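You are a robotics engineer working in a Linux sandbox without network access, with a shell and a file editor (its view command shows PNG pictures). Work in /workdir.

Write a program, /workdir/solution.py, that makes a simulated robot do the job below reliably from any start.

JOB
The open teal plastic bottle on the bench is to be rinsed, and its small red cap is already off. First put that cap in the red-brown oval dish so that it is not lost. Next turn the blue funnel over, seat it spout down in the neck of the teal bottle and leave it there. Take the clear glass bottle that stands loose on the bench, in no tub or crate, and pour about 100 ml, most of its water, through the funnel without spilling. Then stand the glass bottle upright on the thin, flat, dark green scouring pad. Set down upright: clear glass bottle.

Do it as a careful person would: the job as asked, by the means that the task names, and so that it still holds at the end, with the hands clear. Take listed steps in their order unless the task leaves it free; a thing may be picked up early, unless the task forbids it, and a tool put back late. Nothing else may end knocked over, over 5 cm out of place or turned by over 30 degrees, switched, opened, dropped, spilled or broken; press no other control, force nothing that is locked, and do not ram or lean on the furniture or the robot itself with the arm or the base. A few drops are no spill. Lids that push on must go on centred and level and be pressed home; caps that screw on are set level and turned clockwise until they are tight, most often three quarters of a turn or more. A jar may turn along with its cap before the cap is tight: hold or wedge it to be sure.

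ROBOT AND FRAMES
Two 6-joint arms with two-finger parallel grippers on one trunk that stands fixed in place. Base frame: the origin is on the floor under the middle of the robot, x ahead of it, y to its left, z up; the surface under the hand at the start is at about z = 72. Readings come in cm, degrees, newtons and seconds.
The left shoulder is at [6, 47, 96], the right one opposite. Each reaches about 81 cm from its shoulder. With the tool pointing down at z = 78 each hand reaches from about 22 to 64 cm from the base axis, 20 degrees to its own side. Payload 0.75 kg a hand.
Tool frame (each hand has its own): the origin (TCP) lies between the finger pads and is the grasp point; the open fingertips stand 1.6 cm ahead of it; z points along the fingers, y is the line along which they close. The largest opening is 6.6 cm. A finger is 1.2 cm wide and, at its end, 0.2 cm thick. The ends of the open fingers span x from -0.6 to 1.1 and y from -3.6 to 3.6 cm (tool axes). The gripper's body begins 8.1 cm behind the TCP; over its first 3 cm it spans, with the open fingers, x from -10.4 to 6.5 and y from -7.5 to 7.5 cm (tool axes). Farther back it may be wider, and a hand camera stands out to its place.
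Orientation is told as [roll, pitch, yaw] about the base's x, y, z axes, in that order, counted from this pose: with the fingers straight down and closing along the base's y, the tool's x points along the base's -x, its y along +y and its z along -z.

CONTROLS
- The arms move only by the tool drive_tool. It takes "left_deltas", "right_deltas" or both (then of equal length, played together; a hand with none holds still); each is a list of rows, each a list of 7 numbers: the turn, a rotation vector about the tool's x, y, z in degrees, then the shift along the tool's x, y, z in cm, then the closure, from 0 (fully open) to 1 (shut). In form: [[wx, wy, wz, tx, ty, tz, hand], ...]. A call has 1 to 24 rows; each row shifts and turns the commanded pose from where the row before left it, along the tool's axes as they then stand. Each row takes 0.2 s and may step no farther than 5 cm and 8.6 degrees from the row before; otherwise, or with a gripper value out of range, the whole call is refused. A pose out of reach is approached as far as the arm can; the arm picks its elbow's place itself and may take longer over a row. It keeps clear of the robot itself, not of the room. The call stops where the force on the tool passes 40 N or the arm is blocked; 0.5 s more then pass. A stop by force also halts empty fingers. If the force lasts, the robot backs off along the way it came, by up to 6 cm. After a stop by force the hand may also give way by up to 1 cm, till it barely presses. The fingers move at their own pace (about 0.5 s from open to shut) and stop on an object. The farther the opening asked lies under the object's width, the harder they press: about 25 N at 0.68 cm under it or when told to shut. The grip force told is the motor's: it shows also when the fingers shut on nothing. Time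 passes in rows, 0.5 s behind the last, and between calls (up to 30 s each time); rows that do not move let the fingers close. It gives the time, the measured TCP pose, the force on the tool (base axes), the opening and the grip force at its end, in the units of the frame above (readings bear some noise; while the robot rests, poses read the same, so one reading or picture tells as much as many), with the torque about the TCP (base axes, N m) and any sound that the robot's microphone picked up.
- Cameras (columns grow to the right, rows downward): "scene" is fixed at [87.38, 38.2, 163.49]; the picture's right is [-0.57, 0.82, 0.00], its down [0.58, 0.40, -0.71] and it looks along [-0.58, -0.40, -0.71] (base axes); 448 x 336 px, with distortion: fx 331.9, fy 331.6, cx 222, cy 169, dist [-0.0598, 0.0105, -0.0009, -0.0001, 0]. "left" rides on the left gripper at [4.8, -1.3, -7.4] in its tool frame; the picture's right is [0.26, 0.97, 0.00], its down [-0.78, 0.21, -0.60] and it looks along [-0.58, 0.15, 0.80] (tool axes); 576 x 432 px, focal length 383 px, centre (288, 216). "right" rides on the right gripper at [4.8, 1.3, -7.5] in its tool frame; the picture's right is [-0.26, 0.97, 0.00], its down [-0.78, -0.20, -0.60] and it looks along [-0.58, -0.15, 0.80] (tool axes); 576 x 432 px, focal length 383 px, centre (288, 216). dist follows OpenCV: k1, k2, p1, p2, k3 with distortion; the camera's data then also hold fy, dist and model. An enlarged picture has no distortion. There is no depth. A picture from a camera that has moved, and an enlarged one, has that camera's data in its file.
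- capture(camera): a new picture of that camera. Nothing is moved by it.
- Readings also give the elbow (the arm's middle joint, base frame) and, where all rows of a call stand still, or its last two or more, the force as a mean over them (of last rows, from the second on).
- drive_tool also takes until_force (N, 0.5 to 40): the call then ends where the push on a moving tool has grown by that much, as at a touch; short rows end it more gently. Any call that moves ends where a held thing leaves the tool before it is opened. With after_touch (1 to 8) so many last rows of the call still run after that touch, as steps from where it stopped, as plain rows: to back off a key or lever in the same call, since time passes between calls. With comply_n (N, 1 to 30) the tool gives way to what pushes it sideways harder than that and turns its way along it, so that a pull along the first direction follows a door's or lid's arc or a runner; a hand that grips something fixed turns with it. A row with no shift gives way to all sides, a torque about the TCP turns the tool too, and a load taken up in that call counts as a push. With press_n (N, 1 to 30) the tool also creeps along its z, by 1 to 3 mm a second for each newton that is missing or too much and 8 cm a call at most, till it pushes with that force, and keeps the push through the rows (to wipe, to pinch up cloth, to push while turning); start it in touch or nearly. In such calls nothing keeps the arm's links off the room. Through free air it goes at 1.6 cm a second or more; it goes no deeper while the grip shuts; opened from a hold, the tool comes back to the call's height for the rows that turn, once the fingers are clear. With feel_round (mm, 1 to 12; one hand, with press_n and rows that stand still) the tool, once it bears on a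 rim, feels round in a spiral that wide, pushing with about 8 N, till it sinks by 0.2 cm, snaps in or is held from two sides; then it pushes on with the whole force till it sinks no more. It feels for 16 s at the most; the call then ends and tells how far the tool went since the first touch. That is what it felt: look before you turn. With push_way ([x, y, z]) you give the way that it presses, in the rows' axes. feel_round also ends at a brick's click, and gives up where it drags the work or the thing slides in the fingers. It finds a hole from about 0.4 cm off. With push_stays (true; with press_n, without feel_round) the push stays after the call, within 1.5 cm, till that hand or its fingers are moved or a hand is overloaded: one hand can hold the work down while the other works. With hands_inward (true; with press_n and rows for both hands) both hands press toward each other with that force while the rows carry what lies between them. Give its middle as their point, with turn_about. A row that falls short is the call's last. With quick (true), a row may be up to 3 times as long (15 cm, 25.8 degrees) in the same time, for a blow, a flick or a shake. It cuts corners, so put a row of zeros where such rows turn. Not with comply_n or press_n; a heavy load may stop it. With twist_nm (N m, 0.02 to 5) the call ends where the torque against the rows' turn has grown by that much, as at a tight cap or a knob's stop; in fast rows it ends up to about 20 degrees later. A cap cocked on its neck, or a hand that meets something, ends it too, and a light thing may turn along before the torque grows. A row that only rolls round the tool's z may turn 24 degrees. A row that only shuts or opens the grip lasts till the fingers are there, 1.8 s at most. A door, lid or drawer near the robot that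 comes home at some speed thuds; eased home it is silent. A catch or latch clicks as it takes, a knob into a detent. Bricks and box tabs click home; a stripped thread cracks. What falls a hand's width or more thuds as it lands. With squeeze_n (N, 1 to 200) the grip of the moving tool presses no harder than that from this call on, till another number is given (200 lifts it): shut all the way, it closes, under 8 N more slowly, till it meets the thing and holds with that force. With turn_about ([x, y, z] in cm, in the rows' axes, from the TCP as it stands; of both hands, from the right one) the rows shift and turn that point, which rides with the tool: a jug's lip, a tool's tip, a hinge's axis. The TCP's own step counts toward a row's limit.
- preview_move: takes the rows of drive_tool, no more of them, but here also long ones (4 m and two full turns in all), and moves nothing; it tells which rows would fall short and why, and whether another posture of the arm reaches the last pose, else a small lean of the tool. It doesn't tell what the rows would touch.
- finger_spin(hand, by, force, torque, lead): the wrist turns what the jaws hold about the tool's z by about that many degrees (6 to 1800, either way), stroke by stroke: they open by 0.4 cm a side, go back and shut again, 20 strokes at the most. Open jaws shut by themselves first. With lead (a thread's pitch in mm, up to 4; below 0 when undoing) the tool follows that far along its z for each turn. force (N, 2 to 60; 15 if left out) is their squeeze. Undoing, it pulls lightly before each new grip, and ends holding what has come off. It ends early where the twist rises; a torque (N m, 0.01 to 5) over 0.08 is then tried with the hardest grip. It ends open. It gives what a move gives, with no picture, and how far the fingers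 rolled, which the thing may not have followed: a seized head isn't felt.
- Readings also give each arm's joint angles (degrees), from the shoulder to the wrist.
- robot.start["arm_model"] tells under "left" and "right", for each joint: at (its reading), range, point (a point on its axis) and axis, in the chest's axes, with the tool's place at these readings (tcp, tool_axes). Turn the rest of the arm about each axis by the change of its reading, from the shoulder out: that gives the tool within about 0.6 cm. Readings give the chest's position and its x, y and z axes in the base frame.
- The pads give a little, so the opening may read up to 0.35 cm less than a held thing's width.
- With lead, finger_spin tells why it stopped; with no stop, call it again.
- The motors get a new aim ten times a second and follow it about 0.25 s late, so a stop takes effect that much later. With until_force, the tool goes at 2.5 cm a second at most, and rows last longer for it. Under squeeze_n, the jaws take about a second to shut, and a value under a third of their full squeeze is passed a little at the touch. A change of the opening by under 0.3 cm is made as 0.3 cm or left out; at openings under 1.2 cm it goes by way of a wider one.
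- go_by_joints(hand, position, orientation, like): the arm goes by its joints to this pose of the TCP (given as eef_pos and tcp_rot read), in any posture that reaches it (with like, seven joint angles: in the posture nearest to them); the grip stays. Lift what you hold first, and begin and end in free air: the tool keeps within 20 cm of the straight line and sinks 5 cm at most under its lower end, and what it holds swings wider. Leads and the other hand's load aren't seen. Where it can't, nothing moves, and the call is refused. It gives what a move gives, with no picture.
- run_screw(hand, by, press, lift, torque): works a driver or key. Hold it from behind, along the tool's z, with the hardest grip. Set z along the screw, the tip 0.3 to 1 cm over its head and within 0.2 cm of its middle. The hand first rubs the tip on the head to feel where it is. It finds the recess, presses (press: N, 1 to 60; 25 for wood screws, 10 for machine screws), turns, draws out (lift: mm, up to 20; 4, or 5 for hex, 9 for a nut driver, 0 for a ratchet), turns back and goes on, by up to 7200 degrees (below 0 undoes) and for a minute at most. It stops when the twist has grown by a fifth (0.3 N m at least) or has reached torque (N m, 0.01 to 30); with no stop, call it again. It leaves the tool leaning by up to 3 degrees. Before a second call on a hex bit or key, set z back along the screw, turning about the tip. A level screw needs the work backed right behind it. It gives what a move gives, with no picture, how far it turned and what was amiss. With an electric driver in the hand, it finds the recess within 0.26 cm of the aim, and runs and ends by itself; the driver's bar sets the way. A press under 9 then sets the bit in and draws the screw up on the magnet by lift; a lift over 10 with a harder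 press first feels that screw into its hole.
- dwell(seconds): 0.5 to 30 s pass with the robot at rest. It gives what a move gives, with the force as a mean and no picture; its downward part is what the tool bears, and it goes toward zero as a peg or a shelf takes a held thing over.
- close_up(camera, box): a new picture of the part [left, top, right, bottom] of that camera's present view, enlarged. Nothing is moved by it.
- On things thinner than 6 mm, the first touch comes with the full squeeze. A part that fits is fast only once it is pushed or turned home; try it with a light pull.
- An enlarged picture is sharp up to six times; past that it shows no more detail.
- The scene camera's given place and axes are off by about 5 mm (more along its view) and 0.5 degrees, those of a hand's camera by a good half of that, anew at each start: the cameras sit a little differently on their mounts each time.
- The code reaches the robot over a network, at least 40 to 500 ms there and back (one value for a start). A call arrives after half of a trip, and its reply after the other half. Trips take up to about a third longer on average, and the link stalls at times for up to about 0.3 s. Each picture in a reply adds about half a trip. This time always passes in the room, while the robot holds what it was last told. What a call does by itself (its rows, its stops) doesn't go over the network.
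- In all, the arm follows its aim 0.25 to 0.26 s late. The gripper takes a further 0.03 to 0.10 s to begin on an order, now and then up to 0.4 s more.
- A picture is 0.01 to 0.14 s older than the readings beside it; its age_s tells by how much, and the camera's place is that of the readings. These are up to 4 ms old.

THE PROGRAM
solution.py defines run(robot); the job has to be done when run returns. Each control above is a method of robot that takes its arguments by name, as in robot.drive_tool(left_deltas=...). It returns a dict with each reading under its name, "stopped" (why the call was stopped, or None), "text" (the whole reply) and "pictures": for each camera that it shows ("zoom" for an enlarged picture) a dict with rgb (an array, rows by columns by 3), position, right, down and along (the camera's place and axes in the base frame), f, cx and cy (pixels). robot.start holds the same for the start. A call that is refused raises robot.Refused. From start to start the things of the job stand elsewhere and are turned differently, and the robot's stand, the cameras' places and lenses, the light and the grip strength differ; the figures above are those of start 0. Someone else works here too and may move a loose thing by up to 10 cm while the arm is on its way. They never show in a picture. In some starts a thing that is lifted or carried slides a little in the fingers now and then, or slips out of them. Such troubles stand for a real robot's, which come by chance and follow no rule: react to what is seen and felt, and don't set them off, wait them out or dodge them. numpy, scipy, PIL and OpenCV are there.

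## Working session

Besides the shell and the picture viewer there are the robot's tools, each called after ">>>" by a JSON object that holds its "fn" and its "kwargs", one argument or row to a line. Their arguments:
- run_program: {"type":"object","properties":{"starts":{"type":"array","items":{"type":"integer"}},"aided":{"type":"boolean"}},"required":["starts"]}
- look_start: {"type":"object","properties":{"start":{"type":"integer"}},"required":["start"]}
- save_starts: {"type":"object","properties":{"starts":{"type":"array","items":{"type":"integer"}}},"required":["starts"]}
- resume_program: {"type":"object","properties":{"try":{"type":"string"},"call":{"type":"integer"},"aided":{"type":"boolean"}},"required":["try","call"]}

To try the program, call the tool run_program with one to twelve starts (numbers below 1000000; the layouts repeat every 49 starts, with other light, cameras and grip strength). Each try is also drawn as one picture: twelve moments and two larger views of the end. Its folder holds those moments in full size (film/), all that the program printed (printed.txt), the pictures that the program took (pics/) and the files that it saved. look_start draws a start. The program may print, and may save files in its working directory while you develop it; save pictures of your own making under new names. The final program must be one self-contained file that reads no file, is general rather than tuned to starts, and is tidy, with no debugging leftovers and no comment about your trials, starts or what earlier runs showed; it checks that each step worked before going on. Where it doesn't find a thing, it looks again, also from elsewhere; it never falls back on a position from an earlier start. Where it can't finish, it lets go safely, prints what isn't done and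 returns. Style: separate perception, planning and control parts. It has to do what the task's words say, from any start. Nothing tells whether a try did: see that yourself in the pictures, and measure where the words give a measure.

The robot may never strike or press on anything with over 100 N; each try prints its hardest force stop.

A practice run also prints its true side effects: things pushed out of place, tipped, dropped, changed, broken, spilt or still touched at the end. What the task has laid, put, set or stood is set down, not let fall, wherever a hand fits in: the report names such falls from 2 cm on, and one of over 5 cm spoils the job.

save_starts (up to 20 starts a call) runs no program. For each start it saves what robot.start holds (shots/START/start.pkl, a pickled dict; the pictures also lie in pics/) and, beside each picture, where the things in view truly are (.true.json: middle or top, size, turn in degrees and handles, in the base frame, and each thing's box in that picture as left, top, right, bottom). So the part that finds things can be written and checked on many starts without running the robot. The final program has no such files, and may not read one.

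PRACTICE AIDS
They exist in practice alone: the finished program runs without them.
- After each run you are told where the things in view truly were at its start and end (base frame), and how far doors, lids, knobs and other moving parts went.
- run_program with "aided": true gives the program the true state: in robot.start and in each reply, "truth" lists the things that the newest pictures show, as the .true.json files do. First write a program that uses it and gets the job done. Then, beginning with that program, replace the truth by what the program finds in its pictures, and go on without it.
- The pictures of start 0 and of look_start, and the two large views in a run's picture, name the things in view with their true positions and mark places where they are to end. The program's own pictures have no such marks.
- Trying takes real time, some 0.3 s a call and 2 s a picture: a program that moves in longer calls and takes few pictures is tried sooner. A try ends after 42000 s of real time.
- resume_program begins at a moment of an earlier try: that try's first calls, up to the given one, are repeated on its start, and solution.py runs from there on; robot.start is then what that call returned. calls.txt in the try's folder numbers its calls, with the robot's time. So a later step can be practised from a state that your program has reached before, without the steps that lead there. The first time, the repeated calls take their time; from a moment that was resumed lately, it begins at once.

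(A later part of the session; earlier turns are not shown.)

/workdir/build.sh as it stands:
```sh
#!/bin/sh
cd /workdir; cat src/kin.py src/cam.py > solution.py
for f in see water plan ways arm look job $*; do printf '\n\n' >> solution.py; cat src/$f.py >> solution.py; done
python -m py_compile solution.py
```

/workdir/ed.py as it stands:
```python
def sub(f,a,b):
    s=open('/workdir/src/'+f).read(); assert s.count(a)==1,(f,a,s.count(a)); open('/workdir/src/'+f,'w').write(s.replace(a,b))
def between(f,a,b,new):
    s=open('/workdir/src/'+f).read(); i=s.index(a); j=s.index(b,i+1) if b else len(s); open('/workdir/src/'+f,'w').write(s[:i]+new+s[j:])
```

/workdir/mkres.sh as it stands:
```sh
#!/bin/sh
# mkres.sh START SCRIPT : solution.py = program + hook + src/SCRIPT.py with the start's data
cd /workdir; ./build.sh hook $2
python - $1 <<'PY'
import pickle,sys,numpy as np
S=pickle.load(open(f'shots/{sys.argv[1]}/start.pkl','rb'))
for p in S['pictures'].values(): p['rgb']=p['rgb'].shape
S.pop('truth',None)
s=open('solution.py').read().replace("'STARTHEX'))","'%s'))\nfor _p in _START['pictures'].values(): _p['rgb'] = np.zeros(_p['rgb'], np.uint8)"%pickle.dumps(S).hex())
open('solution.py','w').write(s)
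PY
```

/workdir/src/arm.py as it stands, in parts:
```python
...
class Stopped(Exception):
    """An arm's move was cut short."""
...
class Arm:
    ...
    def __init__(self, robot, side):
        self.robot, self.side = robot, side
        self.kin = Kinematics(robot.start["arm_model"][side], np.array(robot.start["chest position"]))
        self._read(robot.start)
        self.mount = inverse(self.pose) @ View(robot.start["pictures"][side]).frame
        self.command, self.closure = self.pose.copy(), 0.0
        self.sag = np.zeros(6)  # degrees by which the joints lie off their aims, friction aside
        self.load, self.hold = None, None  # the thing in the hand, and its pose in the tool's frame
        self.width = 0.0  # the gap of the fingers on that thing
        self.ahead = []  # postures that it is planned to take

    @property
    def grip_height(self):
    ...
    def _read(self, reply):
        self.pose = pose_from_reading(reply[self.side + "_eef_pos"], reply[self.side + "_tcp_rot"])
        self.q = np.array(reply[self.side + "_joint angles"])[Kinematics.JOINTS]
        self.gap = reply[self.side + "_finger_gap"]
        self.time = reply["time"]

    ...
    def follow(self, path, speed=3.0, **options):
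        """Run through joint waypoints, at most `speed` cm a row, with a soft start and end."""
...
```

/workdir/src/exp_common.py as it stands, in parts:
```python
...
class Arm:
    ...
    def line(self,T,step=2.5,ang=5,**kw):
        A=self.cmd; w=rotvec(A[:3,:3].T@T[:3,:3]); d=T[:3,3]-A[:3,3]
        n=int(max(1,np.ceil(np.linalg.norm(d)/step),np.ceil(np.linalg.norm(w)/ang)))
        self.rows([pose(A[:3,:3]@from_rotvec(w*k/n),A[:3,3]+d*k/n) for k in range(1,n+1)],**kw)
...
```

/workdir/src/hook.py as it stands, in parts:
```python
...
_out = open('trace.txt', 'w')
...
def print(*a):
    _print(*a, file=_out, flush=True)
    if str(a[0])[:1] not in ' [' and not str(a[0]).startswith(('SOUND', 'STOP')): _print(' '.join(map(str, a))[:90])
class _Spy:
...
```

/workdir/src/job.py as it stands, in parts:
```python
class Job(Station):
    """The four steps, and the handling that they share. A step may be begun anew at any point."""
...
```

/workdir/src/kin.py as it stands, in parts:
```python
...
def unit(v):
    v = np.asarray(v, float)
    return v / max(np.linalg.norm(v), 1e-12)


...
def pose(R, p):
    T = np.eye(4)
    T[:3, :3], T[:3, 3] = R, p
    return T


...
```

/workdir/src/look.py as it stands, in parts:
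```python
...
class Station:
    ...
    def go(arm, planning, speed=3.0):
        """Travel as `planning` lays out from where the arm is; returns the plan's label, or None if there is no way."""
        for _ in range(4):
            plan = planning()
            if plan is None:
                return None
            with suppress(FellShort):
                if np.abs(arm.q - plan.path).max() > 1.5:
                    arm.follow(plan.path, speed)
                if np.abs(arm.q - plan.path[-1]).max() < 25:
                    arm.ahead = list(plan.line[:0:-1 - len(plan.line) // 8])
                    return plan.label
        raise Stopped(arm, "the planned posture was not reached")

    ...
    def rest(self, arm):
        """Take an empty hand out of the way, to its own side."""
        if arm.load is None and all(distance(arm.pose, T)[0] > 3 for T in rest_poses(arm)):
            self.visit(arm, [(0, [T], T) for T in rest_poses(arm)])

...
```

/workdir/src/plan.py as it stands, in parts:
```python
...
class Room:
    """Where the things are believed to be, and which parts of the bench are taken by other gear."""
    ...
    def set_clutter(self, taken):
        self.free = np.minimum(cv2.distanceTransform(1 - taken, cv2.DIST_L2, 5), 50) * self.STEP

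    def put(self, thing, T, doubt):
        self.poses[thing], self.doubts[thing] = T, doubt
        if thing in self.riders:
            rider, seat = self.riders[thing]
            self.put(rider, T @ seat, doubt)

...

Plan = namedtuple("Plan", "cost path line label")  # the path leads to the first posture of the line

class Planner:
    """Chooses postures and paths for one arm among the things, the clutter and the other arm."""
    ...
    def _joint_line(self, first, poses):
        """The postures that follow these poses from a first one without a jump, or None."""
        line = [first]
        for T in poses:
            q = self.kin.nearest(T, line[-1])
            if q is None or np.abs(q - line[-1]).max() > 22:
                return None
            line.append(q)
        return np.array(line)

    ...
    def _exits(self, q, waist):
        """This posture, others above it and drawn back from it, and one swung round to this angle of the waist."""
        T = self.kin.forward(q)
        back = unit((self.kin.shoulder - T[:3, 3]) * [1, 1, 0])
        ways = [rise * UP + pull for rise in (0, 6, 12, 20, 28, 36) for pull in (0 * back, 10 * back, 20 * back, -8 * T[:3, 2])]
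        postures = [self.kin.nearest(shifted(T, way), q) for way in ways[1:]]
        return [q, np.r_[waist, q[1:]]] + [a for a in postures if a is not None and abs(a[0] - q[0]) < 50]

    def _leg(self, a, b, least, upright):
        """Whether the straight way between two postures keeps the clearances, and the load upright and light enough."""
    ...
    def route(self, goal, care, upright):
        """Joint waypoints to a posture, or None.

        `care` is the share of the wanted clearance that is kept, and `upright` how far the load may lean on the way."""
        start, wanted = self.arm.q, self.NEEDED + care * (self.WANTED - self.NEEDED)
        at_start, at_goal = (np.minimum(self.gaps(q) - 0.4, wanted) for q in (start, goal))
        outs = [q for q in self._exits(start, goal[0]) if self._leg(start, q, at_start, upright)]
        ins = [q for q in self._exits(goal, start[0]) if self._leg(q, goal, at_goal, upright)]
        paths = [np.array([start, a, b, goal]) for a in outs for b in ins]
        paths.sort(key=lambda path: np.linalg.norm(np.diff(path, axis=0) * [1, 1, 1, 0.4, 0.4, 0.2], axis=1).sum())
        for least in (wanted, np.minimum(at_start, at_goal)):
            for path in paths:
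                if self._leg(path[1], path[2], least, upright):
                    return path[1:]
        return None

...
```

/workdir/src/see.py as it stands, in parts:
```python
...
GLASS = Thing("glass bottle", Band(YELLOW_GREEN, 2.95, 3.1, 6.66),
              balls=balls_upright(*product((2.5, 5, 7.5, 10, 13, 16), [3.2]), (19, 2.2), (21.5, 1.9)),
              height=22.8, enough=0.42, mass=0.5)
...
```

```bash
cd /workdir && grep -n "def unit" -A3 src/kin.py && cat > tmp/e15.py <<'EOF'
from ed import *
sub('plan.py','''Plan = namedtuple(''','''def efforts(start, path):
    """The steps of a joint path, with the wrist's joints counting less."""
    return np.diff(np.vstack([start, path]), axis=0) * [1, 1, 1, 0.4, 0.4, 0.2]


def heading(start, path):
    """The way in which a joint path sets out."""
    steps = efforts(start, path)
    return unit(steps[np.argmax(np.linalg.norm(steps, axis=1) > 4)])


Plan = namedtuple(''')
sub('plan.py','''        """This posture, others above it and drawn back from it, and one swung round to this angle of the waist."""''',
'''        """This posture, others above it and drawn back from it, one raised at the shoulder and one swung to this waist angle."""''')
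sub('plan.py','''        return [q, np.r_[waist, q[1:]]] + [a for a in postures if a is not None and abs(a[0] - q[0]) < 50]''',
'''        raised = np.r_[q[0], max(q[1] - 20, min(q[1], -20)), q[2:]]
        return [q, raised, np.r_[waist, q[1:]]] + [a for a in postures if a is not None and abs(a[0] - q[0]) < 50]''')
between('plan.py','        paths = [np.array([start, a, b, goal])','        return None\n\n    def choose','''        paths = [np.array([a, b, goal]) for a in outs for b in ins]
        paths.sort(key=lambda path: (sum(heading(start, path) @ way > 0.7 for way in self.arm.barred),
                                     np.linalg.norm(efforts(start, path), axis=1).sum()))
        for least in (wanted, np.minimum(at_start, at_goal)):
            for path in paths:
                if self._leg(path[0], path[1], least, upright):
                    return path
''')
sub('arm.py','''        self.ahead = []  # postures that it is planned to take
''','''        self.ahead = []  # postures that it is planned to take
        self.barred = []  # headings in which the robot would not move it from where it is
''')
between('look.py','        for _ in range(4):\n            plan = planning()','        raise Stopped(arm, "the planned','''        for _ in range(8):
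            plan, start = planning(), arm.q
            if plan is None:
                return None
            with suppress(FellShort):
                if np.abs(start - plan.path).max() > 1.5:
                    arm.follow(plan.path, speed)
                if np.abs(arm.q - plan.path[-1]).max() < 25:
                    arm.ahead, arm.barred = list(plan.line[:0:-1 - len(plan.line) // 8]), []
                    return plan.label
            arm.barred = arm.barred + [heading(start, plan.path)] if np.abs(arm.q - start).max() < 4 else []
''')
EOF
PYTHONPATH=. python tmp/e15.py
cat > src/r3.py <<'EOF'

_START = _pk.loads(bytes.fromhex('STARTHEX'))
def run(robot):
    spy = _ROBOT[0] = _Spy(robot); now = robot.start; spy.start = _START
    try:
        job = Job(spy); arm = job.right
        for a in job.other: a._read(now); a.command = a.pose.copy()
        job.room.set_clutter(np.zeros(Room.CELLS.shape[:2], np.uint8))
        job.room.put(GLASS, pose(np.eye(3), [29, -38.3, 72]), 2)
        arm._exits = None
        _ex = Planner._exits; n = [0]
        def ex(self, q, w):
            e = _ex(self, q, w)
            return e if self.arm.barred else e[:1] + e[2:]
        Planner._exits = ex
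        job.rest(arm); print('q', arm.q)
    finally:
        _out.close()
EOF
./mkres.sh 347 r3
```

```text
30:def unit(v):
31-    v = np.asarray(v, float)
32-    return v / max(np.linalg.norm(v), 1e-12)
33-
```

>>> {"fn": "resume_program", "kwargs": {
  "try": "054_start347",
  "call": 178
}}

```text
start 347: the program crashed; ended at 286 s after 1 calls; force stops 1, the hardest at 40 N; side effects: red crate is still touched; picture: runs/057_start347/film.png
truly, at the start (base frame, cm): 
truly, at the end (base frame, cm): 
Traceback (most recent call last):
  File "solution.py", line 1982, in run
    job.rest(arm); print('q', arm.q)
    ~~~~~~~~^^^^^
  File "solution.py", line 1306, in rest
    self.visit(arm, [(0, [T], T) for T in rest_poses(arm)])
    ~~~~~~~~~~^^^^^^^^^^^^^^^^^^^^^^^^^^^^^^^^^^^^^^^^^^^^^
  File "solution.py", line 1301, in visit
    return self.go(arm, lambda: self.planner[arm].choose(options, fine=False)) is not None
           ~~~~~~~^^^^^^^^^^^^^^^^^^^^^^^^^^^^^^^^^^^^^^^^^^^^^^^^^^^^^^^^^^^^
  File "solution.py", line 1292, in go
    arm.follow(plan.path, speed)
    ~~~~~~~~~~^^^^^^^^^^^^^^^^^^
  File "solution.py", line 1945, in _follow
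    try: _fol(self, path, speed, **k)
         ~~~~^^^^^^^^^^^^^^^^^^^^^^^^
  File "solution.py", line 1176, in follow
    self._drive(straight(self.command, first, 2.8) + others, **options)
    ~~~~~~~~~~~^^^^^^^^^^^^^^^^^^^^^^^^^^^^^^^^^^^^^^^^^^^^^^^^^^^^^^^^
  File "solution.py", line 1156, in _drive
    raise Blocked(self, reply["stopped"])
<run_path>.Blocked: stopped in row 22 (right hand): the force on the tool passed its limit at 40 N (the readings are from after the stop); the commanded pose is now the measured one
```

```bash
cd /workdir && cut -c1-260 $(ls -d runs/* | tail -1)/trace.txt
```

```text
  plan right 3.0 [  0. -11.  78.   0. 112.   0.] [22.1 46.  44.5 37.3 97.7] 0.0s
STOP 1 stopped in row 22 (right hand): the force on the tool passed its limit at 4 ('right', [51.34, -68.46, 100.24], [5.1, -3.3, -1.3], [-25.6, 2.3, 0.0, 118.4, -74.0, -0.6, 5.6])
  OFFPATH right [ -47.   24.  142. -141.  -80.   11.] -> [[-47.0, 10.0, 142.0, -142.0, -91.0, 19.0], [0.0, -11.0, 78.0, 0.0, 112.0, 0.0], [0.0, -11.0, 78.0, 0.0, 112.0, 0.0]] got [-26.   2. 118. -74.  -1.   6.] off [0.  0.1] time: 285.6 | left_eef_pos: [34.11,
```

```bash
cd /workdir && ./build.sh hook && awk 'length>130{print FILENAME": "FNR": "length}' src/*.py; wc -l src/*.py solution.py; diff -r old/v14 src | head -150
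```

```text
src/e3.py: 10: 179
src/e4.py: 8: 132
src/e4.py: 10: 134
src/e4.py: 28: 156
src/e4.py: 40: 143
src/e7.py: 11: 178
src/e8.py: 14: 134
src/e9.py: 5: 146
src/exp2.py: 16: 192
src/exp2.py: 21: 132
src/exp_common.py: 17: 133
src/exp_common.py: 26: 315
src/exp_common.py: 36: 136
src/exp_common.py: 43: 161
src/g1.py: 21: 145
src/hook.py: 5: 174
src/hook.py: 17: 218
src/hook.py: 19: 211
src/hook.py: 26: 226
src/hook.py: 27: 136
src/hook.py: 32: 153
src/hook.py: 36: 184
src/hook.py: 37: 160
src/hook.py: 44: 153
src/hook.py: 45: 167
src/hook.py: 48: 173
src/hook.py: 57: 144
src/hook.py: 61: 280
src/hook.py: 66: 203
src/hook.py: 71: 163
src/hook.py: 73: 183
src/hook.py: 78: 188
src/hook.py: 90: 246
src/x1.py: 20: 166
   148 src/arm.py
    85 src/cam.py
    32 src/e1.py
    22 src/e2.py
    32 src/e3.py
    54 src/e4.py
    14 src/e5.py
    13 src/e6.py
    18 src/e7.py
    21 src/e8.py
    23 src/e9.py
    31 src/exp2.py
    61 src/exp_common.py
    71 src/fit0.py
    29 src/g1.py
   106 src/hook.py
   451 src/job.py
   113 src/kin.py
   173 src/look.py
   351 src/plan.py
    13 src/r1.py
    17 src/r2.py
    18 src/r3.py
   356 src/see.py
    70 src/water.py
    94 src/ways.py
    24 src/x1.py
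  1963 solution.py
  4403 total
diff -r old/v14/arm.py src/arm.py
40a41
>         self.barred = []  # headings in which the robot would not move it from where it is
Only in src: e1.py
Only in src: e2.py
Only in src: e3.py
Only in src: e4.py
Only in src: e5.py
Only in src: e6.py
Only in src: e7.py
Only in src: e8.py
Only in src: e9.py
Only in src: exp2.py
Only in src: exp_common.py
Only in src: fit0.py
Only in src: g1.py
diff -r old/v14/look.py src/look.py
57,58c57,58
<         for _ in range(4):
<             plan = planning()
---
>         for _ in range(8):
>             plan, start = planning(), arm.q
62c62
<                 if np.abs(arm.q - plan.path).max() > 1.5:
---
>                 if np.abs(start - plan.path).max() > 1.5:
65c65
<                     arm.ahead = list(plan.line[:0:-1 - len(plan.line) // 8])
---
>                     arm.ahead, arm.barred = list(plan.line[:0:-1 - len(plan.line) // 8]), []
66a67
>             arm.barred = arm.barred + [heading(start, plan.path)] if np.abs(arm.q - start).max() < 4 else []
diff -r old/v14/plan.py src/plan.py
171a172,182
> def efforts(start, path):
>     """The steps of a joint path, with the wrist's joints counting less."""
>     return np.diff(np.vstack([start, path]), axis=0) * [1, 1, 1, 0.4, 0.4, 0.2]
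> 
> 
> def heading(start, path):
>     """The way in which a joint path sets out."""
>     steps = efforts(start, path)
>     return unit(steps[np.argmax(np.linalg.norm(steps, axis=1) > 4)])
> 
> 
242c253
<         """This posture, others above it and drawn back from it, and one swung round to this angle of the waist."""
---
>         """This posture, others above it and drawn back from it, one raised at the shoulder and one swung to this waist angle."""
247c258,259
<         return [q, np.r_[waist, q[1:]]] + [a for a in postures if a is not None and abs(a[0] - q[0]) < 50]
---
>         raised = np.r_[q[0], max(q[1] - 20, min(q[1], -20)), q[2:]]
>         return [q, raised, np.r_[waist, q[1:]]] + [a for a in postures if a is not None and abs(a[0] - q[0]) < 50]
268,269c280,282
<         paths = [np.array([start, a, b, goal]) for a in outs for b in ins]
<         paths.sort(key=lambda path: np.linalg.norm(np.diff(path, axis=0) * [1, 1, 1, 0.4, 0.4, 0.2], axis=1).sum())
---
>         paths = [np.array([a, b, goal]) for a in outs for b in ins]
>         paths.sort(key=lambda path: (sum(heading(start, path) @ way > 0.7 for way in self.arm.barred),
>                                      np.linalg.norm(efforts(start, path), axis=1).sum()))
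272,273c285,286
<                 if self._leg(path[1], path[2], least, upright):
<                     return path[1:]
---
>                 if self._leg(path[0], path[1], least, upright):
>                     return path
Only in src: r1.py
Only in src: r2.py
Only in src: r3.py
Only in src: x1.py
```

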